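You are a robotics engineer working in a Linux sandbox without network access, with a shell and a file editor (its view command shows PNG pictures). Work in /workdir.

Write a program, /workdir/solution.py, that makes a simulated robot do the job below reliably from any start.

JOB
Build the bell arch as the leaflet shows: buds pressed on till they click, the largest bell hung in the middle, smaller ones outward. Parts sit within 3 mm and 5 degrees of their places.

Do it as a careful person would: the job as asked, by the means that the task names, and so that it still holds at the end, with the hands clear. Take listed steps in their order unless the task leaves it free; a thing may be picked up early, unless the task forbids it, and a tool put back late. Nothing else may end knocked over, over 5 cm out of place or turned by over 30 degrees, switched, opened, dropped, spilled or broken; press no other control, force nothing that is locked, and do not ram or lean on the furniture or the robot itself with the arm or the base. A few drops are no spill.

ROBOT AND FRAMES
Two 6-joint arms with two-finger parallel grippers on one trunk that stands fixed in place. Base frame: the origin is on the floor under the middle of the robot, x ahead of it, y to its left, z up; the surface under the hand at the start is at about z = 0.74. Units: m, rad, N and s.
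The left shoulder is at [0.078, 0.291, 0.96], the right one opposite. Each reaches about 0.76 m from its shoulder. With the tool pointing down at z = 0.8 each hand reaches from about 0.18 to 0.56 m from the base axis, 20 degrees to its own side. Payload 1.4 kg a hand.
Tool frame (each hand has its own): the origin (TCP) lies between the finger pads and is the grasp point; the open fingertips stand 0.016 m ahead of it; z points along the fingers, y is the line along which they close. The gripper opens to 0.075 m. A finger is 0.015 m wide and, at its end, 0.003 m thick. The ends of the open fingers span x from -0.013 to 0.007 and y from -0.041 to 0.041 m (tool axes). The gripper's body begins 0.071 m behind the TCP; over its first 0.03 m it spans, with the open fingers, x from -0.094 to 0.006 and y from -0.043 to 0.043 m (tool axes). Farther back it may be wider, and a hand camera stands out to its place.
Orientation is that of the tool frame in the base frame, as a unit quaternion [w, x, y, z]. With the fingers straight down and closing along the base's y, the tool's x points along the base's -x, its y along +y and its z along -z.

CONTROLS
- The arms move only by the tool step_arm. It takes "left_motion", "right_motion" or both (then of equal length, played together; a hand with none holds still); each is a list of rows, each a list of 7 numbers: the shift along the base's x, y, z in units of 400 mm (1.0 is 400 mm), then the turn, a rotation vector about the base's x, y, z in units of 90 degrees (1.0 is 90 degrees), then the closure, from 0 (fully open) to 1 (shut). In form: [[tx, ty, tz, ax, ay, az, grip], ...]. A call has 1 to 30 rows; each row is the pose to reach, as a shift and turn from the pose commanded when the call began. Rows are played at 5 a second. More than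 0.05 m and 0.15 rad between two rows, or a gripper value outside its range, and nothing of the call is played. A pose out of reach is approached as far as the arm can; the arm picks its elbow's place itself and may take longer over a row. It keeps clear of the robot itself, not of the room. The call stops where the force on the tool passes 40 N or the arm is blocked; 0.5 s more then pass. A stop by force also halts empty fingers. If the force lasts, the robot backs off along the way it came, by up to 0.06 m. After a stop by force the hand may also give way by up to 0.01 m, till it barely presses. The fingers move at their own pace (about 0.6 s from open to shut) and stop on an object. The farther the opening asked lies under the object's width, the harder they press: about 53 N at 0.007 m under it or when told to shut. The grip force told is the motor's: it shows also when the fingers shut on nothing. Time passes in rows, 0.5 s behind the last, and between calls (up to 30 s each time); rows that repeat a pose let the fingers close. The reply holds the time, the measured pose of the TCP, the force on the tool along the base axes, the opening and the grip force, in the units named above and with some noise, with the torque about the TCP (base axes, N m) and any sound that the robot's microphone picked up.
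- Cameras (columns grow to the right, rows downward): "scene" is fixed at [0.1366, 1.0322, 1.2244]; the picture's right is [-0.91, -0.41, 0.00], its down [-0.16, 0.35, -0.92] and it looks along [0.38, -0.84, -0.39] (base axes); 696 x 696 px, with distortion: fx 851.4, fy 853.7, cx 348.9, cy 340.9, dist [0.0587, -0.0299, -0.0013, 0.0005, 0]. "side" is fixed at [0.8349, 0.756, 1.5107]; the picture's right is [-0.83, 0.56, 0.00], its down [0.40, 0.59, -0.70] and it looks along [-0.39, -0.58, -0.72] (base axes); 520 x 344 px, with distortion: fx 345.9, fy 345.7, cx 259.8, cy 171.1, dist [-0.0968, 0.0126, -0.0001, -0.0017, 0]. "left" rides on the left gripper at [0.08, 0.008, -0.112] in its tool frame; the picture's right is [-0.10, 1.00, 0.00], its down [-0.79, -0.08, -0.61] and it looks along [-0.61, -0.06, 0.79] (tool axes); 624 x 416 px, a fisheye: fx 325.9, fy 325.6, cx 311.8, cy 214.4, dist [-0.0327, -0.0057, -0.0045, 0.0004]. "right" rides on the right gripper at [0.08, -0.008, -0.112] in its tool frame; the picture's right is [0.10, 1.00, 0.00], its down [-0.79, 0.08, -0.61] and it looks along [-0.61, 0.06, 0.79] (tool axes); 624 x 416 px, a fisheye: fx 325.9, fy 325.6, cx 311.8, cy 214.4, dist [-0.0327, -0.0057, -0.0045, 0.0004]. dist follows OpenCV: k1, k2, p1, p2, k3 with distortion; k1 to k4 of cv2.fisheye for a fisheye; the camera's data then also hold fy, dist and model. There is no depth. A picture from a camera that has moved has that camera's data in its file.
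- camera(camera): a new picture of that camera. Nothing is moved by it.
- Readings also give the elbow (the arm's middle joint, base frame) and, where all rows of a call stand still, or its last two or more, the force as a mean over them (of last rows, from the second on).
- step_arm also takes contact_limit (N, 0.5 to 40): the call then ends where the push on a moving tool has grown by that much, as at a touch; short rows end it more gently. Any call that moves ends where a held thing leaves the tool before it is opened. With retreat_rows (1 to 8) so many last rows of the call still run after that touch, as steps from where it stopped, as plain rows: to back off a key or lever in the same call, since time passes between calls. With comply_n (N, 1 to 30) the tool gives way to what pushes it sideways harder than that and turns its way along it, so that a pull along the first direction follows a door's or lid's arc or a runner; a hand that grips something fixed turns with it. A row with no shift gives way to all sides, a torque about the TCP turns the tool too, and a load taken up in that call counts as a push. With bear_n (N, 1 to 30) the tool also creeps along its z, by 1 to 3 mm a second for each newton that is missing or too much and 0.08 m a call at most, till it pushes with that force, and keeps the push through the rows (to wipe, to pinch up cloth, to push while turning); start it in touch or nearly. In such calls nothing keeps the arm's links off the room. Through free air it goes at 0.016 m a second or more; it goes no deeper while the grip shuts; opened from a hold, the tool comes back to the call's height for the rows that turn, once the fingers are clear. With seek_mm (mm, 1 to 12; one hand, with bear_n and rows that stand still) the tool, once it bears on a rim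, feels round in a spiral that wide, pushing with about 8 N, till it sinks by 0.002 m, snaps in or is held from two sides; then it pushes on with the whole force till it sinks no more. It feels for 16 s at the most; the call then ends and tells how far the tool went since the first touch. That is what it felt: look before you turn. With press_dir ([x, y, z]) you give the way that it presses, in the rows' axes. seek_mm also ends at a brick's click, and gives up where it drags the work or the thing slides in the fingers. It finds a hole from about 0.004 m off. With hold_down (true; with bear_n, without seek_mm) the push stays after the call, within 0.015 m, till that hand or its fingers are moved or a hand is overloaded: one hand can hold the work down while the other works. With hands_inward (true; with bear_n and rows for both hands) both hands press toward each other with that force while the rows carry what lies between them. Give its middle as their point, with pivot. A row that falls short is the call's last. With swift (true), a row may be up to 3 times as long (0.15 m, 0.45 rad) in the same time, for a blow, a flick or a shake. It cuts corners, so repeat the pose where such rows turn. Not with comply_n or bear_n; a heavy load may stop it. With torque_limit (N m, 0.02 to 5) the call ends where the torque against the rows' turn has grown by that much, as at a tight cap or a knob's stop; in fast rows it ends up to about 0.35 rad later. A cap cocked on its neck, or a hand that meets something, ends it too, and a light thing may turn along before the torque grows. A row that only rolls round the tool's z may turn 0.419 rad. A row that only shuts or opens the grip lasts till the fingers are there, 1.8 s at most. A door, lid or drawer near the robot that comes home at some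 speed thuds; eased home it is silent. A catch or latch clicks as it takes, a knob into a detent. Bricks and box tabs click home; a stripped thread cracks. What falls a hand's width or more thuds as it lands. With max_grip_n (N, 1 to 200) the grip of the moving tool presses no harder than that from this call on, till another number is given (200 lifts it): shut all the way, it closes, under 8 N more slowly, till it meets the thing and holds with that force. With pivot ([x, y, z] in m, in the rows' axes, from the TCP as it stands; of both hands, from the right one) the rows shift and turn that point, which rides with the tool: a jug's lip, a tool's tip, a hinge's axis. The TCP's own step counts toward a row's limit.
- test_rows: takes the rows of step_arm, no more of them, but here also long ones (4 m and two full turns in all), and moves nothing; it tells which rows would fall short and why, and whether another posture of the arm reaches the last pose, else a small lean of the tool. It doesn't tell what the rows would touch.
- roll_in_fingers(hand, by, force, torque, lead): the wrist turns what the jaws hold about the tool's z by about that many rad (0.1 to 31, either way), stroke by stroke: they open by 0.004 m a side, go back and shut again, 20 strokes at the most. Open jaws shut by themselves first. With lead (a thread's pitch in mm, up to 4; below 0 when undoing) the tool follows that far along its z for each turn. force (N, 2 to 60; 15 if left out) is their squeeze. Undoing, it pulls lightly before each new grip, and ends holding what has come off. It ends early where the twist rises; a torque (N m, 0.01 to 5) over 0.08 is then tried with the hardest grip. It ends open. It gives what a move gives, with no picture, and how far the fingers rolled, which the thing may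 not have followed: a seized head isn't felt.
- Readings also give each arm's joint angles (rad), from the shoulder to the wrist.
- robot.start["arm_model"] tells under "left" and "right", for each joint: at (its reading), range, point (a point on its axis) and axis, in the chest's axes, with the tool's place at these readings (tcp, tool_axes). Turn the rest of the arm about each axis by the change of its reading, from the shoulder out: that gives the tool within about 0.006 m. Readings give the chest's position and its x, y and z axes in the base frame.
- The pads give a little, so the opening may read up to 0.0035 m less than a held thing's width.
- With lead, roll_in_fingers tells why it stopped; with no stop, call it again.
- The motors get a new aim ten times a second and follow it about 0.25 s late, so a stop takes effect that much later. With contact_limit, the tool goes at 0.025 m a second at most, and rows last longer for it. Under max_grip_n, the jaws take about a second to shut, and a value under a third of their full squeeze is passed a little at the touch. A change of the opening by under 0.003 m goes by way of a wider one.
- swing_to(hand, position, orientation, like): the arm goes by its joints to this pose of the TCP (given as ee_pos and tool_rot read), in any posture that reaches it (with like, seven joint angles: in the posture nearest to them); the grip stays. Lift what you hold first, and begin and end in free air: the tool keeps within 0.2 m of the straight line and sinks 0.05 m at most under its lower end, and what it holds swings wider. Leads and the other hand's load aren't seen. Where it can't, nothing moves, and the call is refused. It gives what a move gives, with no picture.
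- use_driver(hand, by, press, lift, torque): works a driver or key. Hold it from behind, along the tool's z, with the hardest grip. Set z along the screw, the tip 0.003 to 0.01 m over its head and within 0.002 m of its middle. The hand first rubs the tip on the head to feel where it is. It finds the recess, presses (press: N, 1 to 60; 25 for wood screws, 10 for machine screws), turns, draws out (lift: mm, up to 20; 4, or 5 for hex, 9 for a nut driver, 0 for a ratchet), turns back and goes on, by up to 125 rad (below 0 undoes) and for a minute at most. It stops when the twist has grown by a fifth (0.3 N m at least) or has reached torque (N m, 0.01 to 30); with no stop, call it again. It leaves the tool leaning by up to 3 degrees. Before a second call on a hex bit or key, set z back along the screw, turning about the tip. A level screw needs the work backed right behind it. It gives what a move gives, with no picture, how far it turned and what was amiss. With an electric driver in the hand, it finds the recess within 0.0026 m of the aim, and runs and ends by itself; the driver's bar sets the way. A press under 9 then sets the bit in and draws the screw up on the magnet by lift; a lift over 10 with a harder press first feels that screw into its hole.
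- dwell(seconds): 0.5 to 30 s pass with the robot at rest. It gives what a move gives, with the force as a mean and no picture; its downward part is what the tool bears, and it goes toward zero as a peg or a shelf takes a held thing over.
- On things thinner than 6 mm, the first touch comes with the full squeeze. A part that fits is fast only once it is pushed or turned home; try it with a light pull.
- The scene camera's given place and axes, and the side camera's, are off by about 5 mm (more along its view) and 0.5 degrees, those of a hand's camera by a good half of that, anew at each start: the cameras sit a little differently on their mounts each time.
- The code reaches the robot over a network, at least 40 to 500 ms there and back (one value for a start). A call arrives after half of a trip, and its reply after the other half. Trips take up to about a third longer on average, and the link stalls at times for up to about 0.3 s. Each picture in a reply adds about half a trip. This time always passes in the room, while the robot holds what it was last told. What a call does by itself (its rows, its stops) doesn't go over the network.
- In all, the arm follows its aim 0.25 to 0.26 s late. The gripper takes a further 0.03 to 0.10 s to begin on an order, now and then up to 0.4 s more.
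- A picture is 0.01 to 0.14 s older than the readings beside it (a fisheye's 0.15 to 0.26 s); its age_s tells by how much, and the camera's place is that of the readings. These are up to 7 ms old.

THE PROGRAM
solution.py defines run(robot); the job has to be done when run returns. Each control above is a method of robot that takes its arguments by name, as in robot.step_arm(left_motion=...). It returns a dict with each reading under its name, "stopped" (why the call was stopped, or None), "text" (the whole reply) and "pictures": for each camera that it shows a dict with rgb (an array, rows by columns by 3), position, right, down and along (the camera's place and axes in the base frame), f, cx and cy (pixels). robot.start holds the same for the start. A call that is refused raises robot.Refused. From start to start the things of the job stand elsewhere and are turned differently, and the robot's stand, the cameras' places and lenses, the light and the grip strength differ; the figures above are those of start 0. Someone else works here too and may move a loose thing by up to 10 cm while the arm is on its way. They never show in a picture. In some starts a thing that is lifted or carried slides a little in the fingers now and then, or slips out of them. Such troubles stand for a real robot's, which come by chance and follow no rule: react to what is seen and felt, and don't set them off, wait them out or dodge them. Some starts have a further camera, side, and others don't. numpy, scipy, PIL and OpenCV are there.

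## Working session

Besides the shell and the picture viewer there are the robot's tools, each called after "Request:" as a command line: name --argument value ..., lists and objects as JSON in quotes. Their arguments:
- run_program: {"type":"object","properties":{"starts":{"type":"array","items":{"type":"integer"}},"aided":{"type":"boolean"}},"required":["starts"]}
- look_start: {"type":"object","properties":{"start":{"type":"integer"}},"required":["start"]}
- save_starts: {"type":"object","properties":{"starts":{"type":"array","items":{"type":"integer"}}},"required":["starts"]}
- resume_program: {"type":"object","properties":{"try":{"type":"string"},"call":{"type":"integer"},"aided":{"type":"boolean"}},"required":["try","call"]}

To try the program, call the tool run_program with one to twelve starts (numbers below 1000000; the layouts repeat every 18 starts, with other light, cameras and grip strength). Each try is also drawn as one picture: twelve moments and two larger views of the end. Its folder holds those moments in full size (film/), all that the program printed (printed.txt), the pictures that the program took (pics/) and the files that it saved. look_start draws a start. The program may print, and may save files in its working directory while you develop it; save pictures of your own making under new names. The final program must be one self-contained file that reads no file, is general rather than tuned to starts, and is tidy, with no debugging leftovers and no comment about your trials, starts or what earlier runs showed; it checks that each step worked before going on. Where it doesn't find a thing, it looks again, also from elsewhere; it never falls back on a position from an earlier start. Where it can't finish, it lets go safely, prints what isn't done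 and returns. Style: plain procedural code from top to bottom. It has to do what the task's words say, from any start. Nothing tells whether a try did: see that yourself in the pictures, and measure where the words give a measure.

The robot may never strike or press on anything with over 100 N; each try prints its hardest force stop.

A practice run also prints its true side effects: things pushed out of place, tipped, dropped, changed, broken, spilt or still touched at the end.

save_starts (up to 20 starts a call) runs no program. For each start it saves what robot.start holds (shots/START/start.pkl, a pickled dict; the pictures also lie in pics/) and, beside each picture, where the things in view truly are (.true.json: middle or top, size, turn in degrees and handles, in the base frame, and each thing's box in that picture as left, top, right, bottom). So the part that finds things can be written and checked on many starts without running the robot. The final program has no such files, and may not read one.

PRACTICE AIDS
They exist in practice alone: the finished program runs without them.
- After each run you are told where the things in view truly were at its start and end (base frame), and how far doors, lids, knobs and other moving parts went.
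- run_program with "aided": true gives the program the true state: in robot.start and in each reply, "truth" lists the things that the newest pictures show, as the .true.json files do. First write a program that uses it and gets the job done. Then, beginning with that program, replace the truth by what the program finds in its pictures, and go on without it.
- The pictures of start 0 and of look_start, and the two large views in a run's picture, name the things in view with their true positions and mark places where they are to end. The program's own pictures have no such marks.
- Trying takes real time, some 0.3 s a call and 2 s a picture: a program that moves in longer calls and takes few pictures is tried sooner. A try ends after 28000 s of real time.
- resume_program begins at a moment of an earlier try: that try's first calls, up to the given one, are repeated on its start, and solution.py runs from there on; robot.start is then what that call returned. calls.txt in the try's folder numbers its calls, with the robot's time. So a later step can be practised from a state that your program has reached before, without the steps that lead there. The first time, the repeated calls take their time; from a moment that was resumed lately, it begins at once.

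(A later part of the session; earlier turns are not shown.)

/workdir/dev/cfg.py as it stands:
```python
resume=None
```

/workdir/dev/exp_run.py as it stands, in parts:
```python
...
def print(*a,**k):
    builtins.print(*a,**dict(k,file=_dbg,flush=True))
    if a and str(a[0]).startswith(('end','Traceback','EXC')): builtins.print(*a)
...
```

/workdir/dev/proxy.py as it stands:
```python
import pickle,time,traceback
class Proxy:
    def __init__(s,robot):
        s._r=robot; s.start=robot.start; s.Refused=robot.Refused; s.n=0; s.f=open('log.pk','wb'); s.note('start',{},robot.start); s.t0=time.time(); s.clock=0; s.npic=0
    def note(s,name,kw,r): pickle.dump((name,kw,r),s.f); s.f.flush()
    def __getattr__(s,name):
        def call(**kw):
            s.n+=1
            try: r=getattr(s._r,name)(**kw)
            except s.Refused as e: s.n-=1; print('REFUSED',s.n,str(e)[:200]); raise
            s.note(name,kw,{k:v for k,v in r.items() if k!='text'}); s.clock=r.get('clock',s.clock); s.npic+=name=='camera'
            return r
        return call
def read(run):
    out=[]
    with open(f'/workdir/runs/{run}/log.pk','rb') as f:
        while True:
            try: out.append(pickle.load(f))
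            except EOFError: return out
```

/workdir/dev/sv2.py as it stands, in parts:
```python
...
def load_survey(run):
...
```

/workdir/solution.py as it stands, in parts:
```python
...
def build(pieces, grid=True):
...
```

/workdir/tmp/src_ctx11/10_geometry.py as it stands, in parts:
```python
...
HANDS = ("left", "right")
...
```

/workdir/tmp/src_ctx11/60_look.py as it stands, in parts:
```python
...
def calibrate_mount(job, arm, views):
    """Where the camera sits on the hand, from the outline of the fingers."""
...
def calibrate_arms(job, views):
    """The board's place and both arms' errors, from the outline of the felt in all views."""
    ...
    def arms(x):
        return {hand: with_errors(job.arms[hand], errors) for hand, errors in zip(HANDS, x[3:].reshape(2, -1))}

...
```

```bash
cd /workdir && cat src/30_paths.py src/40_fit.py src/60_look.py
```

```text
# ---------------------------------------------------------------- clearance and paths

def finger_balls():
    rows = [(13, (-2, 4), 3), (6, (-8, 3), 3.5), (-2, (-14, -5, 3), 4), (-15, (-27, -14, 0), 6),
            (-30, (-45, -30, -15, -2), 9), (-50, (-84, -65, -45, -25, -6), 12)]
    return np.array([(x, r, z, r) for z, xs, r in rows for x in xs]) * MM


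FINGER_BALLS = finger_balls()
HAND_BALLS = np.array([(x, y, -82, 18) for x in (-79, -45, -10) for y in (-27, 0, 27)]
                      + [(-44, 0, z, 33) for z in (-110, -140, -170, -200)]
                      + [(x, 0, -120, 9) for x in (0, 15, 30, 45, 60)] + [(88, 0, -120, 21)]) * MM


def arm_balls(arm, q, opening, load=None):
    """Balls (x, y, z, radius) that cover the arm, for an array of postures. load: balls in the tool frame."""
    shoulder, elbow, fourth, wrist, B, T = links(arm.base, q)
    local = np.vstack([FINGER_BALLS, FINGER_BALLS * [1, -1, 1, 1], HAND_BALLS] + ([] if load is None else [load]))
    spread = np.sign(local[:, 1]) * (np.arange(len(local)) < 2 * len(FINGER_BALLS)) * np.reshape(opening, (-1, 1)) / 2
    centres = [local[:, :3] @ T[:, :3, :3].transpose(0, 2, 1) + T[:, None, :3, 3] + spread[..., None] * T[:, None, :3, 1]]
    radii = [local[:, 3]]
    for a, b, shares, radius in ((shoulder, elbow, (0.6, 0.8, 1.0), 0.045), (elbow, fourth, (0.25, 0.5, 0.75, 1.0), 0.04),
                                 (wrist, wrist + B[:, :, 0], (0.07,), 0.043)):
        centres.append(a[:, None] + np.array(shares)[:, None] * (b - a)[:, None])
        radii.append(np.full(len(shares), radius))
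    return np.concatenate(centres, 1), np.concatenate(radii)


def solid(T, centre, half, radius=0.0):
    """A box (three half sizes) or an upright cylinder (radius, half height), grown by radius and given in the frame T."""
    return T[:3, :3], apply(T, centre), np.asarray(half, float), radius


def gaps(centres, radii, solids, horizon=0.03):
    """The least distance, up to horizon, between any ball and any solid, for each posture."""
    least, radii = np.full(len(centres), horizon), np.broadcast_to(radii, centres.shape[1]).astype(np.float32)
    points = np.ascontiguousarray(centres.T, np.float32)
    low, high = (points.min(2, initial=9) - radii - horizon).T, (points.max(2, initial=-9) + radii + horizon).T
    for R, centre, half, radius in solids:
        reach = np.abs(R) @ half[[0, -2, -1]] + radius
        near = np.all((centre + reach > low) & (centre - reach < high), 1)
        if near.any():
            x, y, z = np.abs(np.tensordot(np.float32(R.T), points[:, near] - np.float32(centre)[:, None, None], 1))
            out = np.array([x, y, z] if len(half) == 3 else [np.sqrt(x * x + y * y), z]) - np.float32(half)[:, None, None]
            distance = np.sqrt((np.maximum(out, 0) ** 2).sum(0)) + np.minimum(out.max(0), 0)
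            least = np.minimum(least, (distance - radii[near, None]).min(0) - radius)
    return least


def fixed_solids(hand):
    """The robot's own stand and mast, and the foot of this arm."""
    base = frame()
    return [solid(base, (0, 0, 0.835), (0.162, 0.48, 0.03)),
            solid(base, (-0.07, 0, 1.2), (0, 0, 0.4), 0.05),
            solid(arm_base(hand), (0, 0, -0.04), (0, 0, 0.04), 0.05)]


def joint_line(a, b, step=0.03):
    count = int(np.ceil(np.abs((b - a) * [1.5, 1.5, 1.3, 0.9, 0.8, 0.5]).max() / step)) + 1
    return np.linspace(a, b, max(count, 2))


def grown_way(start, goal, free, raised):
    """Corner postures that join start and goal: by the raised postures over them, or else by two trees grown from there."""
    pairs = sorted(((a, b) for bs in [raised(goal)] for a in raised(start) for b in bs),
                   key=lambda ab: np.abs(ab[0] - start).sum() + np.abs(ab[0] - ab[1]).sum() + np.abs(ab[1] - goal).sum())
    for a, b in pairs:
        if free(a, b):
            return [start, a, b, goal]
    rng = np.random.default_rng(0)
    trees = [[[start]] + [[start, a] for a, _ in pairs[-1:]], [[goal]] + [[goal, b] for _, b in pairs[-1:]]]
    for attempt in range(500):
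        grow, other = trees[attempt % 2], trees[1 - attempt % 2]
        aim = rng.uniform([-1.4, -0.7, 0.7, 0.0, -0.9, -1.9], [1.4, 0.9, 2.1, 1.5, 0.9, 1.9])
        branch = min(grow, key=lambda way: np.linalg.norm(way[-1] - aim))
        aim = branch[-1] + (aim - branch[-1]) * rng.uniform(0.1, 0.6)
        if free(branch[-1], aim):
            grow.append(branch + [aim])
            meet = min(other, key=lambda way: np.linalg.norm(way[-1] - aim))
            if free(aim, meet[-1]):
                return (grow[-1] + meet[::-1])[::1 - 2 * (attempt % 2)]
    return None


def tightened(arm, way, free):
    """The way with its corners dropped or moved so that it is shorter, lower and farther from the robot's stand."""
    def cost(corners):
        q = np.concatenate([np.linspace(a, b, 6) for a, b in zip(corners[:-1], corners[1:])])
        tcp = tool_pose(arm.base, q)[:, :3, 3]
        steps = np.linalg.norm(np.diff(np.c_[tcp, 0.1 * q], axis=0), axis=1)
        return steps @ (1 + 10 * np.maximum(tcp[1:, 2] - 0.95, 0) + 20 * np.maximum(0.25 - tcp[1:, 0], 0))

    rng = np.random.default_rng(0)
    for _ in range(250):
        k = 1 + int(rng.uniform() * (len(way) - 2))
        a, corner, b = (way + way[-1:])[k - 1:k + 2]
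        moved = corner + rng.uniform() ** 2 * (a + rng.uniform() * (b - a) - corner + 0.15 * rng.normal(size=6))
        if len(way) > 2 and rng.uniform() < 0.25 and cost([a, b]) < cost([a, corner, b]) + 0.05 and free(a, b):
            way = way[:k] + way[k + 1:]
        elif len(way) > 2 and joint_room(arm, moved) > 0.03 and cost([a, moved, b]) < cost([a, corner, b]) and free(a, moved) and free(moved, b):
            way = way[:k] + [moved] + way[k + 1:]
    return way


def plan_path(arm, start, goal, solids, opening, load, margin):
    """Corner postures of a clear way from start to goal, or None. Near its ends it may pass as close as they lie."""
    ends = np.array([start, goal])
    end_room, end_tcp = gaps(*arm_balls(arm, ends, opening, load), solids) - 0.002, tool_pose(arm.base, ends)[:, :3, 3]

    def free(a, b):
        q = joint_line(a, b)
        away = np.linalg.norm(tool_pose(arm.base, q)[:, None, :3, 3] - end_tcp, axis=-1)
        need = np.minimum((end_room + 8 * margin * away).min(1), margin)
        return np.all(gaps(*arm_balls(arm, q, opening, load), solids) >= need)

    def raised(q):
        T = tool_pose(arm.base, q)
        inward = unit((arm.base - T)[:3, 3] * [1, 1, 0])
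        shifts = [h * UP + back * inward for h in (0.06, 0.12, 0.2) for back in (0.0, 0.07)]
        options = solve_joints(arm.base, np.array([shifted(T, s) for s in shifts]))
        return [q] + [o for o in options if joint_room(arm, o) > 0.05 and free(q, o)]

    if free(start, goal):
        return [start, goal]
    way = grown_way(start, goal, free, raised)
    return way and tightened(arm, way, free)


def timed(arm, corners, speed=1.0):
    """One posture for each row along the corners, slower at every corner."""
    rows = []
    for a, b in zip(corners[:-1], corners[1:]):
        if np.abs(b - a).max() < 1e-6:
            continue
        q = joint_line(a, b)
        T = tool_pose(arm.base, q)
        shift = np.linalg.norm(np.diff(T[:, :3, 3], axis=0), axis=1)
        swing = np.linalg.norm(rotvec(T[1:, :3, :3] @ T[:-1, :3, :3].transpose(0, 2, 1)), axis=1)
        length = np.r_[0, np.cumsum(np.maximum(np.maximum(shift / 0.042, swing / 0.135), np.abs(q[1] - q[0]).max() / 0.16))]
        steps = np.r_[0.5, np.ones(max(int(np.ceil(length[-1] / speed - 1)), 0)), 0.5]
        share = np.interp(np.cumsum(steps) / steps.sum() * length[-1], length, np.linspace(0, 1, len(q)))
        rows += list(a + share[:, None] * (b - a)) + [b]
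    return rows


# ---------------------------------------------------------------- pictures and fitting shapes to them

def project(lens, points):
    """Pixels of points given in a camera's own frame."""
    x, y, z = np.moveaxis(points, -1, 0)
    k = lens["dist"]
    if lens["model"] == "fisheye":
        radius = np.hypot(x, y) + 1e-12
        angle = np.minimum(np.arctan2(radius, z), 1.4)
        scale = angle * np.polyval([k[3], k[2], k[1], k[0], 1], angle ** 2) / radius
        u, v = scale * x, scale * y
    else:
        z = np.maximum(z, np.hypot(x, y) + 1e-9)
        x, y = x / z, y / z
        square = x * x + y * y
        scale = np.polyval([k[4], k[1], k[0], 1], square)
        u = x * scale + 2 * k[2] * x * y + k[3] * (square + 2 * x * x)
        v = y * scale + k[2] * (square + 2 * y * y) + 2 * k[3] * x * y
    return np.stack([lens["f"] * u + lens["cx"], lens["fy"] * v + lens["cy"]], -1)


def pixel_ray(lens, pixel):
    """The direction, in a fisheye camera's frame, that a pixel looks along."""
    K = np.array([[lens["f"], 0, lens["cx"]], [0, lens["fy"], lens["cy"]], [0, 0, 1]])
    return unit(np.r_[cv2.fisheye.undistortPoints(np.array([[pixel]], float), K, np.array(lens["dist"][:4], float)).ravel(), 1])


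def camera_pose(picture):
    u, _, v = np.linalg.svd(np.array([picture["right"], picture["down"], picture["along"]]).T)
    return frame(u @ v, picture["position"])


def sigmoid(x):
    return 0.5 + 0.5 * np.tanh(x / 2)


def make_view(picture, cast=(1.0, 1.0, 1.0)):
    """A picture with maps of how much each pixel looks like brass, felt and wood."""
    rgb = picture["rgb"].astype(np.float32) / np.float32(cast)
    logs = np.log(cv2.GaussianBlur(rgb, (0, 0), 0.9) + 4)
    red, yellow = logs[..., 0] - logs[..., 1], logs[..., 1] - logs[..., 2]
    brass = sigmoid((yellow - 1.1 * red - 0.16) / 0.05) * sigmoid((yellow - 0.2) / 0.05)
    felt = sigmoid((-0.02 - red - yellow) / 0.04)
    wood = sigmoid((red - 0.07) / 0.03) * (1 - brass)
    rosewood = wood * sigmoid((0.8 * red - yellow) / 0.04)
    rows, columns = np.indices(red.shape)
    usable = np.zeros(red.shape, bool)
    usable[3:-3, 3:-3] = True
    if picture["model"] == "fisheye":
        usable &= (np.hypot(columns - picture["cx"], rows - picture["cy"]) < 0.97 * picture["f"]) & (rows < picture["cy"] + 0.28 * picture["f"])
    return {"lens": {key: picture[key] for key in ("f", "fy", "cx", "cy", "dist", "model")}, "T": camera_pose(picture),
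            "rgb": cv2.GaussianBlur(rgb, (0, 0), 0.5), "stuff": np.dstack([wood, brass, felt]), "rosewood": rosewood, "usable": usable}


def pick(image, pixels):
    u, v = np.moveaxis(np.round(pixels).astype(int), -1, 0)
    return image[np.clip(v, 0, image.shape[0] - 1), np.clip(u, 0, image.shape[1] - 1)]


def in_picture(view, pixels):
    return pick(view["usable"], pixels)


def pixels_of(view, points):
    return project(view["lens"], apply(inverse(view["T"]), points))


def sample(image, pixels):
    pixels = pixels.astype(np.float32)
    return cv2.remap(image, pixels[..., 0], pixels[..., 1], cv2.INTER_LINEAR, borderMode=cv2.BORDER_REPLICATE)


def outline(shape, eye):
    """Edge points of a shape as seen from eye, their outward normals and what lies inside them."""
    edges = shape["edges"]
    ray = edges[:, :3] - eye
    front_a, front_b = (ray * edges[:, 6:9]).sum(1) < 0, (ray * edges[:, 9:12]).sum(1) < 0
    stuff = np.where(front_a != front_b, edges[:, 15], np.where(front_a, edges[:, 16], -1))
    edges, ray = edges[stuff >= 0], ray[stuff >= 0]
    normal = unit(np.cross(edges[:, 3:6], ray))
    parts = [(edges[:, :3], normal * np.sign((normal * edges[:, 12:15]).sum(1, keepdims=True) + 1e-12), stuff[stuff >= 0])]
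    radius, height, out, up, stuff = shape["cones"].T
    cosine = (out * radius + up * (height - eye[2])) / (out * np.hypot(eye[0], eye[1]) + 1e-12)
    seen = np.abs(cosine) < 1
    wires = shape["wires"]
    across = np.cross(wires[:, 3:6], unit(wires[:, :3] - eye))
    broad = np.linalg.norm(across, axis=1) > 0.35
    for side in (-1, 1):
        angle = np.arctan2(eye[1], eye[0]) + side * np.arccos(cosine[seen])
        way = np.c_[np.cos(angle), np.sin(angle)]
        parts.append((np.c_[way * radius[seen, None], height[seen]], np.c_[way * out[seen, None], up[seen]], stuff[seen]))
        normal = side * unit(across[broad])
        parts.append((wires[broad, :3] + normal * wires[broad, 6:], normal, np.full(len(normal), BRASS)))
    points, normals, stuff = (np.concatenate(column) for column in zip(*parts))
    return points, normals, stuff.astype(int)


def hidden(points, shape, T, level):
    """Which points (camera frame) lie behind a shape at T: behind its core for level 2, or near it for level 1."""
    back = inverse(T)
    start = apply(back, points)
    length = np.linalg.norm(points, axis=1)
    way = (back[:3, 3] - start) / length[:, None] + 1e-9
    a, b = (shape["low"] - start) / way, (shape["high"] - start) / way
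    enter, leave = np.maximum(np.minimum(a, b).max(1), 0.003 if level == 1 else 0.0015), np.minimum(np.maximum(a, b).min(1), length)
    result = leave > enter
    if result.any():
        steps = enter[result, None] + (leave - enter)[result, None] * np.linspace(0, 1, 40) ** 1.3
        cells = np.round((start[result, None] + steps[..., None] * way[result, None] - shape["low"]) / shape["cell"]).astype(int)
        result[result] = shape["grid"][tuple(np.moveaxis(np.clip(cells, 0, np.array(shape["grid"].shape) - 1), -1, 0))].max(1) >= level
    return result


def visible_outline(view, shape, T, screens, spacing=3.0):
    """Evenly spaced outline points of a shape at T (camera frame) that the picture shows."""
    points, normals, stuff = outline(shape, inverse(T)[:3, 3])
    points, normals = apply(T, points), normals @ T[:3, :3].T
    pixels = project(view["lens"], points)
    keep = np.flatnonzero(in_picture(view, pixels) & (points[:, 2] > 0.02))
    if "grid" in shape:
        keep = keep[~hidden(points[keep], shape, T, 2)]
    cell = np.c_[pixels[keep] // spacing, normals[keep, :2] > 0] @ [1, 1e3, 1e6, 2e6]
    keep = keep[np.sort(np.unique(cell, return_index=True)[1])]
    for other, place in screens:
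        keep = keep[~hidden(points[keep], other, place, 1)]
    return points[keep], normals[keep], stuff[keep], pixels[keep]


def measure(view, shape, T, screens, reach, spacing=3.0):
    """Search the picture across each outline point, up to reach pixels, for edges of the right kind."""
    points, normals, stuff, pixels = visible_outline(view, shape, T, screens, spacing)
    if len(points) < 4:
        return None
    way = unit(project(view["lens"], points + 1e-5 * np.cross(normals, unit(points))) - pixels)
    across = way[:, ::-1] * [1, -1]
    gain = ((project(view["lens"], points + 1e-5 * normals) - pixels) * across).sum(1, keepdims=True) / 1e-5
    across, gain = across * np.sign(gain), np.abs(gain)
    steps = np.arange(-int(reach) - 3, int(reach) + 4)
    line = pixels[:, None] + steps[:, None] * across[:, None]
    rgb = sum(sample(view["rgb"], line + shift * way[:, None]) for shift in (-1.2, 0, 1.2)) / 3
    change = rgb[:, 3:-1] - rgb[:, 1:-3]
    mean = cv2.blur(rgb, (7, 1))[:, 2:-2] + 10
    level = np.linalg.norm(mean, axis=-1)
    light = (change * mean).sum(-1) / level ** 2
    hue = np.linalg.norm(change - light[..., None] * mean, axis=-1) / level
    contrast = np.hypot(light, 2.5 * hue)
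    kinds = sample(view["stuff"], line)
    inside, outside = np.maximum(kinds[:, :-4], kinds[:, 1:-3]), kinds[:, 4:]
    mirroring = 0.7 * (1 - kinds[:, :-4, FELT]) * outside[..., FELT]
    gates = [inside[..., WOOD] * (1 - 0.3 * outside[..., WOOD]), np.maximum(inside[..., BRASS] * (1 - 0.8 * outside[..., BRASS]), mirroring),
             inside[..., FELT] * (1 - outside[..., FELT]), light > 0,
             (1 - kinds[:, :-4, BRASS]) * np.where(light > 0, 1, 0.5), 0.6 * inside[..., WOOD] * outside[..., WOOD],
             (1 - inside[..., WOOD]) * outside[..., WOOD] * (light < 0)]
    gate = np.stack(gates)[stuff, np.arange(len(stuff))]
    before, here, after = ((contrast * level)[:, k:k + len(steps) - 6] for k in range(3))
    strength = (here >= before) * (here > after) * (contrast ** 2 / (contrast ** 2 + 0.12 ** 2) * (0.1 + 0.9 * gate))[:, 1:-1]
    strength *= in_picture(view, line[:, 3:-3])
    offset = steps[3:-3] + 0.5 * (before - after) / np.minimum(before - 2 * here + after, -1e-6)
    best = np.argsort(-strength, axis=1)[:, :5]
    return {"offset": np.take_along_axis(offset, best, 1), "strength": np.take_along_axis(strength, best, 1), "stuff": stuff,
            "slope": gain * np.c_[normals, np.cross(points, normals)], "pixels": pixels, "across": across, "points": points}


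def support(found, shift, width):
    """How well the edges that were found agree with the outline shifted by so many pixels."""
    return found["strength"] * np.exp(-0.5 * np.minimum(((found["offset"] - shift[..., None]) / width) ** 2, 60))


def fit(targets, place, spread, start=None, reaches=(10, 4, 2), guesses=0, spacing=3.0):
    """Find the numbers x for which the shapes, at place(x) in their cameras' frames, lie on the pictures' edges.

    targets lists (view, shape, screens), and spread says how far from zero each number is expected to lie.
    Returns x, the share of the outline that was matched, the number of outline points and x's uncertainty.
    """
    spread = np.asarray(spread, float)
    x = np.zeros(len(spread)) if start is None else np.array(start, float)
    result = {"x": x, "match": 0.0, "count": 0, "doubt": spread}
    for stage, reach in enumerate(reaches):
        poses = np.array(place(x))
        moves = np.array([place(x + step) for step in np.diag(spread * 1e-3)]) @ inverse(poses)
        twists = np.concatenate([moves[..., :3, 3], moves[..., [2, 0, 1], [1, 2, 0]]], -1) * 1e3
        seen = [(k, measure(view, shape, poses[k], screens, reach, spacing)) for k, (view, shape, screens) in enumerate(targets)]
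        seen = [(k, m) for k, m in seen if m is not None]
        if not seen:
            return dict(result, match=0.0, count=0)
        slope = np.vstack([m["slope"] @ twists[:, k].T for k, m in seen])
        found = {key: np.concatenate([m[key] for _, m in seen]) for key in ("offset", "strength", "stuff")}
        here, step, width = x / spread, np.zeros(len(x)), max(reach / 2.5, 0.8)
        if guesses and stage == 0:
            trials = np.random.default_rng(0).normal(size=(guesses, len(x)))
            trials *= np.minimum(1, 0.6 * reach / np.sqrt(((trials @ slope.T) ** 2).mean(1) + 1e-9))[:, None]
            trials[0] = 0
            width = max(reach / 5, 1.0)
            merit = np.log(0.1 + support(found, trials @ slope.T, width).sum(-1)).sum(1) - 0.5 * ((here + trials) ** 2).sum(1)
            step = trials[np.argmax(merit)]
        for width in np.geomspace(width, max(reach / 6, 0.7), 8):
            weights = support(found, slope @ step, width)
            total = weights.sum(1)
            trust = total / (total + 0.15) / (0.5 + 0.5 * width ** 2)
            aim = (weights * found["offset"]).sum(1) / (total + 1e-30)
            stiffness = slope.T @ (trust[:, None] * slope) + np.eye(len(x))
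            step = np.linalg.solve(stiffness, slope.T @ (trust * aim) - here)
        x = x + step * spread
        matched = support(found, slope @ step, 1.0).max(1)[found["stuff"] != CREASE]
        result = {"x": x, "match": float(matched.mean()) if len(matched) else 0.0, "count": len(matched),
                  "doubt": spread * np.sqrt(np.diag(np.linalg.inv(stiffness)))}
    return result


def nudged(T, x, pivot=(0.0, 0.0, 0.0)):
    """T shifted by x[:3] and turned by x[3:6] about its own point pivot, along the axes that T is given in."""
    R, centre = rotation(x[3:6]), apply(T, pivot)
    return frame(R @ T[:3, :3], centre + x[:3] + R @ (T[:3, 3] - centre))


# ---------------------------------------------------------------- looking, and finding the arms' errors

def other_arm(job, arm):
    return job.arms[HANDS[1 - HANDS.index(arm.hand)]]


def finger_places(mount, opening):
    return [inverse(mount) @ frame(p=(0, side * opening / 2, 0)) for side in (1, -1)]


def hand_view(job, arm, picture):
    """A hand's picture with the camera's true pose, the fingers that screen it, and the other arm masked out."""
    view = make_view(picture, arm.cast)
    view.update(hand=arm.hand, read=arm.read, side=arm.side, opening=arm.opening, T=pose(arm) @ arm.mount)
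    view["fingers"] = list(zip((job.shapes["finger_a"], job.shapes["finger_b"]), finger_places(arm.mount, arm.opening)))
    other = other_arm(job, arm)
    centres, radii = arm_balls(other, posture(other)[None], other.opening)
    mask = view["usable"].astype(np.uint8)
    for centre, radius in zip(apply(inverse(view["T"]), centres[0]), radii):
        if centre[2] > 0:
            size = 1.15 * picture["f"] * (radius + 0.008) / np.linalg.norm(centre)
            cv2.circle(mask, tuple(project(view["lens"], centre).astype(int).tolist()), int(size), 0, -1)
    view["usable"] = mask > 0
    for shape, T in view["fingers"]:
        cv2.fillConvexPoly(mask, cv2.convexHull(project(view["lens"], apply(T, shape["edges"][:, :3])).astype(np.int32)), 0)
    view["clear"] = cv2.erode(mask, np.ones((7, 7), np.uint8)) > 0
    return view


def take_view(job, arm):
    return hand_view(job, arm, job.robot.camera(camera=arm.hand)["pictures"][arm.hand])


def calibrate_mount(job, arm, views):
    """Where the camera sits on the hand, from the outline of the fingers."""
    targets = [(view, shape, []) for view in views for shape, _ in view["fingers"]]
    found = fit(targets, lambda x: [T for view in views for T in finger_places(nudged(arm.mount, x), view["opening"])],
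                [0.003] * 3 + [0.005] * 3, reaches=(18, 8, 4, 2, 2), guesses=400)
    arm.mount = nudged(arm.mount, found["x"])
    for view in views:
        view["fingers"] = [(shape, T) for (shape, _), T in zip(view["fingers"], finger_places(arm.mount, view["opening"]))]


GROUND_LOW, GROUND_CELL, GROUND_CELLS = np.array([0.1, -0.6]), 0.004, (190, 390)


def ground_points(height):
    x, y = GROUND_LOW[:, None, None] + GROUND_CELL * np.indices(GROUND_CELLS)
    return np.stack([x, y, np.broadcast_to(height, x.shape)], -1)


def votes(views, points, value):
    """The mean of value(view) at these points over the views that show them, nearer views counting more, and its weight."""
    total, weight = np.zeros(points.shape[:-1]), np.zeros(points.shape[:-1])
    for view in views:
        pixels = pixels_of(view, points)
        share = pick(view["clear"], pixels) * np.minimum(0.4 / np.linalg.norm(points - view["T"][:3, 3], axis=-1), 1.0) ** 3
        total, weight = total + share * pick(value(view), pixels), weight + share
    return total / (weight + 0.05), weight


def best_rectangles(image, half, yaws, border=0.02):
    """For each yaw, the score and place of the rectangle that stands out most from its border in a ground map."""
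    reach = int((np.hypot(*half) + border) / GROUND_CELL) + 2
    cells = np.moveaxis(np.indices((2 * reach + 1,) * 2) - reach, 0, -1) * GROUND_CELL
    results = []
    for yaw in yaws:
        out = (np.abs(cells @ turn(2, yaw)[:2, :2]) - half).max(-1)
        inside, ring = out < 0, (out >= 0) & (out < border)
        score = cv2.filter2D(image.astype(np.float32), -1, (inside / inside.sum() - ring / ring.sum()).astype(np.float32),
                             borderType=cv2.BORDER_CONSTANT)
        spot = np.array(np.unravel_index(np.argmax(score), score.shape))
        results.append((score.max(), *(GROUND_LOW + GROUND_CELL * spot), yaw))
    return sorted(results, reverse=True)


def calibrate_arms(job, views):
    """The board's place and both arms' errors, from the outline of the felt in all views."""
    felt, _ = votes(views, ground_points(FELT_TOP), lambda view: view["stuff"][..., FELT])
    _, x0, y0, yaw0 = best_rectangles(felt, np.array(FELT_HALF) * MM, np.arange(-30, 31, 3) * DEG, 0.04)[0]

    def arms(x):
        return {hand: with_errors(job.arms[hand], errors) for hand, errors in zip(HANDS, x[3:].reshape(2, -1))}

    def cameras(arms):
        return np.array([tool_pose(arm.base, link_angles(arm, view["read"], view["side"])) @ arm.mount
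                         for view in views for arm in [arms[view["hand"]]]])

    def board(x):
        return flat_frame(x0 + x[0], y0 + x[1], FELT_TOP, yaw0 + x[2])

    targets = [(view, job.shapes["board"], view["fingers"]) for view in views]
    found = fit(targets, lambda x: inverse(cameras(arms(x))) @ board(x), 0.3 * np.r_[0.03, 0.03, 0.1, ERROR_SPREAD, ERROR_SPREAD],
                reaches=(60, 40, 20, 10, 5, 3), spacing=8.0)
    job.arms, job.board = arms(found["x"]), board(found["x"])
    for view, T in zip(views, cameras(job.arms)):
        view["T"] = T
    return found["match"]
```

```bash
cd /workdir && cat > build.sh <<'EOF'
#!/bin/bash
# ./build.sh            -> clean solution.py ; ./build.sh dev/exp_run.py -> dev build with debug prints
cd /workdir
if [ $# -eq 0 ]; then cat src/*.py | grep -v -E '^\s*print\("(  |no move)' > solution.py; else cat src/*.py $@ > solution.py; fi
python -c "import ast;ast.parse(open('solution.py').read())" && wc -l solution.py
EOF
./build.sh; awk 'length>140' solution.py | wc -l; awk 'length>130' solution.py | wc -l; awk 'length>120' solution.py | wc -l
cat > dev/unused.py <<'EOF'
import ast,re,collections
s=open('/workdir/solution.py').read(); t=ast.parse(s)
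loads=collections.Counter(n.id for n in ast.walk(t) if isinstance(n,ast.Name) and isinstance(n.ctx,ast.Load))
for n in t.body:
    if isinstance(n,ast.FunctionDef):
        if not loads[n.name] and n.name!='run': print('unused function',n.name)
        L={m.id for m in ast.walk(n) if isinstance(m,ast.Name) and isinstance(m.ctx,ast.Load)}
        S={m.id for m in ast.walk(n) if isinstance(m,ast.Name) and isinstance(m.ctx,ast.Store)}|{a.arg for m in ast.walk(n) if isinstance(m,ast.arguments) for a in m.args}
        if S-L-{'_'}: print(n.name,'unused locals',S-L-{'_'})
    elif isinstance(n,ast.Assign):
        for m in ast.walk(n):
            if isinstance(m,ast.Name) and isinstance(m.ctx,ast.Store) and not loads[m.id]: print('unused const',m.id)
defs={n.name for n in ast.walk(t) if isinstance(n,ast.FunctionDef)}|{m.id for m in ast.walk(t) if isinstance(m,ast.Name) and isinstance(m.ctx,ast.Store)}|{a.arg for m in ast.walk(t) if isinstance(m,ast.arguments) for a in m.args+[m.vararg,m.kwarg] if a}
import builtins
print('undefined',[k for k in loads if k not in defs and not hasattr(builtins,k) and k not in('np','cv2','Rotation','combinations','SimpleNamespace')])
attrs=collections.Counter((n.attr,isinstance(n.ctx,ast.Load)) for n in ast.walk(t) if isinstance(n,ast.Attribute))
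print('attrs only stored',{a for a,l in attrs if not l and not attrs[a,True]})
for key in set(re.findall(r'"(\w+)":',s)):
    if len(re.findall(r'"%s"'%key,s))==1: print('key once',key)
EOF
python dev/unused.py; cat dev/sv2.py; grep -n "arm.force\|\.match\b\|doubt\"" solution.py | cut -c1-160
```

```text
2400 solution.py
31
71
156
calibrate_mount unused locals {'job'}
brass_patches unused locals {'count'}
undefined []
attrs only stored {'match'}
key once across
key once _motion
key once points
key once pixels
from t20 import *
def load_survey(run):
    f=f'../tmp/sv_{run}.pkl'
    if not os.path.exists(f):
        out=[]; truth={}; 
        with open(f'/workdir/runs/{run}/log.pk','rb') as h:
            L=[]
            while len([e for e in L if e[0]=='camera'])<14: L.append(pickle.load(h))
        for i,e in enumerate(L):
            if e[0]=='view': hd=e[1]['hand']; arms=e[2]['arms'] if 'arms' in e[2] else e[2]; out.append((hd,arms,L[i+1][2]['pictures'][hd]))
            if isinstance(e[2],dict):
                for t in e[2].get('truth',[]): truth[(t['name'],tuple(t['centre']))]=t
        s=L[0][2]; s['pictures']={k:v for k,v in s['pictures'].items() if k in HANDS}
        pickle.dump((s,out,list(truth.values())),open(f,'wb'))
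    s,out,truth=pickle.load(open(f,'rb'))
    job=SimpleNamespace(shapes=SH,arms={h:new_arm(s,h) for h in HANDS},things=[]); views=[]
    for h,arms,p in out:
        for k in HANDS: job.arms[k].read,job.arms[k].side=arms[k].read,arms[k].side
        views.append(hand_view(job,job.arms[h],p))
    g=f'../tmp/cal_{run}.pkl'
    if not os.path.exists(g):
        for h in HANDS: calibrate_mount(job,job.arms[h],[v for v in views if v['hand']==h])
        calibrate_arms(job,views); find_leaflet(job,views)
        pickle.dump((job.arms,job.board,job.things,[(v['T'],[T for _,T in v['fingers']]) for v in views]),open(g,'wb'))
    job.arms,job.board,job.things,vs=pickle.load(open(g,'rb'))
    for v,(T,fs) in zip(views,vs): v['T']=T; v['fingers']=[(s,F) for (s,_),F in zip(v['fingers'],fs)]
    return job,views,truth
if __name__=='__main__':
    for run in sys.argv[1:]:
        job,views,truth=load_survey(run); t1=time.time(); find_things(job,views)
        print(run,f'{time.time()-t1:.0f}s',compare(job,truth),flush=True)
        pickle.dump((job.arms,job.board,job.things),open(f'../tmp/w_{run}.pkl','wb'))
678:    result = {"x": x, "match": 0.0, "count": 0, "doubt": spread}
707:                  "doubt": spread * np.sqrt(np.diag(np.linalg.inv(stiffness)))}
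833:    arm.force, arm.heard = np.array(reply[arm.hand + "_ft_force"]), arm.heard + " " + reply.get("heard", "")
1287:    thing.match = found["match"]
1718:    thing.T, thing.match = found["T"] @ frame(turn(2, np.pi * flipped)), found["match"]
1742:    thing.T, thing.match = pose(arm) @ arm.grasp, found["match"]
1764:        thing.T, thing.match = change(found["x"]) @ thing.T, found["match"]
```

```bash
cd /workdir && cp -r src tmp/src_ctx12 && ./build.sh dev/exp_run.py && cd dev && cat > t115.py <<'EOF'
exec(open('sv2.py').read().split("    g=f'../tmp/cal")[0]+"    return job,views\n")
for run in sys.argv[1:]:
    job,views=load_survey(run)
    for h in HANDS: calibrate_mount(job,job.arms[h],[v for v in views if v['hand']==h])
    print(run,round(calibrate_arms(job,views),2),flush=True)
EOF
(python t115.py 018_start98 018_start88 018_start89 018_start92 018_start94 018_start97 > ../tmp/o1.txt 2>&1 &); python t115.py 018_start85 018_start102 018_start104 018_start93 018_start99 018_start95; sleep 3; cat ../tmp/o1.txt; grep -n '"across"\|"pixels"\|"points"\|\.match' *.py | grep -v "^t[0-9]" | cut -c1-140; cd ..; ./build.sh; awk 'length>140 {print FILENAME":"FNR": "$0}' src/*.py | grep -v 'print("  '
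```

```text
2461 solution.py
018_start85 0.7
018_start102 0.64
018_start104 0.47
018_start93 0.66
018_start99 0.78
018_start95 0.65
018_start98 0.73
018_start88 0.75
018_start89 0.68
018_start92 0.66
018_start94 0.73
018_start97 0.75
exp_run.py:32:        job=_prepare(robot); print('found',[(t.kind[:3],round(t.match*100)) for t in job.things],'missing',missing(job)); retu
exp_tow.py:26:        views.append(take_view(job,arm)); ok=refit(job,plinth,views,shift); print('  refit',ok,plinth.T[:3,3]*1000,round(yaw_o
2400 solution.py
src/20_shapes.py:170:                              & (p[..., 0] < 6.4 + grow) & (p[..., 0] > np.interp(p[..., 2], depths, back) - grow) & (p[..., 2] < 16 + grow)]})
src/30_paths.py:102:         elif len(way) > 2 and joint_room(arm, moved) > 0.03 and cost([a, moved, b]) < cost([a, corner, b]) and free(a, moved) and free(moved, b):
src/40_fit.py:52:         usable &= (np.hypot(columns - picture["cx"], rows - picture["cy"]) < 0.97 * picture["f"]) & (rows < picture["cy"] + 0.28 * picture["f"])
src/40_fit.py:152:     gates = [inside[..., WOOD] * (1 - 0.3 * outside[..., WOOD]), np.maximum(inside[..., BRASS] * (1 - 0.8 * outside[..., BRASS]), mirroring),
src/65_find.py:84:     paper, _ = votes(views, points, lambda view: (1 - view["stuff"][..., WOOD]) * (view["rgb"][..., 2] > 0.6 * np.percentile(view["rgb"][..., 2], 97)))
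src/65_find.py:99:     poses = [last @ flat_frame(x, 0, 0, yaw * DEG) @ stance for x in np.arange(-0.06, 0.07, 0.015) for yaw in (-8, 0, 8) for stance in stances]
src/65_find.py:101:     tries = [match_shape(job, thing, shifted(T, depth_in_ground(job, thing.kind, T) * UP), near, [0.008, 0.012, 0.004, 0.05, 0.05, 0.05], (14, 7, 3), 200, 6.0)
src/65_find.py:109:                              "lintel": ((0.016, 0.19), 0.778, [frame(p=(0, 0, 0.006)), frame(turn(1, np.pi / 2), (-0.011, 0, 0.011))])}[kind]
src/65_find.py:211:         return best_match([dict(found, match=found["match"] - 0.05), match_shape(job, thing, upright, views, resting_spread(upright, shift), reaches)])
src/65_find.py:218:         return best_match([settled_match(job, thing, found["T"] @ frame(turn(2, yaw)), views, 0.002, (4, 2, 2), 0) for yaw in np.arange(0, 180, 30) * DEG])
src/65_find.py:231:     tries = sorted((found for found in tries if found["count"] > (80 if found["kind"] == "post" else 25)), key=lambda found: -found["match"])
src/65_find.py:263:     buried = any(gaps(apply(thing.T, job.shapes[thing.kind]["core"])[None], 0.0, solids_of(plinth))[0] < -0.007 for plinth in things_of(job, "plinth"))
src/70_plan.py:136:     tools, pitches = np.concatenate([pitched(job, thing.kind, spot, plain, pitch) for pitch in spot.pitches]), np.repeat(spot.pitches, len(plain))
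src/70_plan.py:138:     found = SimpleNamespace(spot=spot, risks=np.full(2 * len(grips), np.inf), tools=np.zeros((2 * len(grips), 4, 4)), pitches=np.zeros(2 * len(grips)))
src/70_plan.py:148:             marks = rate(job, arm, ways, openings[some], obstacles(job, arm, thing) + own) - np.abs(pitches[some]) / 60 - spot.cost - costs[some]
src/70_plan.py:166:     R = np.array([tool_axes(yaw * DEG, tilt * DEG, roll * DEG) for yaw in range(-90, 91, 4) for tilt in range(20, 62, 2) for roll in range(-35, 36, 7)])
src/70_plan.py:171:         marks = rate(job, arm, ways, np.full(len(R), (2 * radius + 18) * MM), obstacles(job, arm, bell)) - 2 * np.abs(R[:, :, 1] @ bell.T[:3, 2])
src/70_plan.py:199:                           np.array([(0, 0, 5), (-4, 0, 9.5), (-17, 0, 11.4), (-25, 0, 11.4)]) * MM @ axes.T, (0, -12, 12, -24, 24, -34, 34), ring, slot=slot)
src/70_plan.py:235:                 yield new_spot(shifted(T, 0.001 * UP), [0.025 * UP], np.unique(tipped * stands), cost=0.7 * (kind == "post") if stands else 0.2)
src/70_plan.py:276:         future.things = [SimpleNamespace(kind=earlier, T=spot.T, placed=True, slot=spot.slot) for spot in goals_of(future, earlier)] + future.things
src/75_search.py:28:         ways = (plan_path(arm, posture(arm), goal, solids, max(arm.opening, arm.asked), load_of(job, arm), margin) for margin in (0.03, 0.018, 0.008))
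src/75_search.py:57:     """A new picture of a point or a thing there, from where nothing hides it and unlike the earlier ones; None if there is no such place."""
src/75_search.py:67:         marks -= (gaps(sight, 0.0, obstacles(job, arm, thing)) < 0.008) + 3 * np.linalg.norm(eyes - point, axis=1) + 0.3 * np.linalg.norm(tools[:, :3, 3] - pose(arm)[:3, 3], axis=1)
src/80_skills.py:75:     if not fit_body(job, view, arch_parts(job, "plinth", "post", "lintel"), arch_parts(job), point, [0.002, 0.002, 0.001, 0.004, 0.004, 0.008]):
src/80_skills.py:348:     move.thing.T = shifted(move.spot.T, (middle_of(move.thing) - apply(move.spot.T, MIDDLE[move.thing.kind] * MM * UP)) * [1, 1, 0] * (not move.pitch))
src/80_skills.py:460:     ways = np.stack([plinth.T @ shifted(local, by) for by in (TIP_BACK * X_AXIS, -CREST_CLEAR * X_AXIS, 0.03 * UP - CREST_CLEAR * X_AXIS)], 1)
src/80_skills.py:470:     if np.isinf(mark) or not (park(job, other_arm(job, arm)) and travel(job, arm, plinth.T @ shifted(local, 0.03 * UP - CREST_CLEAR * X_AXIS))):
src/85_plinth.py:52:     return best_of(job, lambda arm: rate(job, arm, ways, np.full(len(local), WALL_GAP), solids) - 1.5 * np.abs(local[:, 2, 2] + 0.83), tools)
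src/85_plinth.py:88:             move = plan_route(future, thing, choices(job, thing, lying_at(thing.T)), [choices(future, thing, spot) for spot in goals_of(future, thing.kind)])
src/85_plinth.py:99:         tries.append(match_shape(job, plinth, T, views, [0.004, 0.004, 0.002 + tilt / 15, tilt, tilt, 0.04], (24, 12, 6, 3, 2), 300, 4.0, socket_mouth(slot)))
src/90_main.py:12:                           lost=None, early=False, lean=np.inf, tows=0, clicks=0, arms={hand: new_arm(robot.start, hand) for hand in HANDS}, safe_height=0.86)
```

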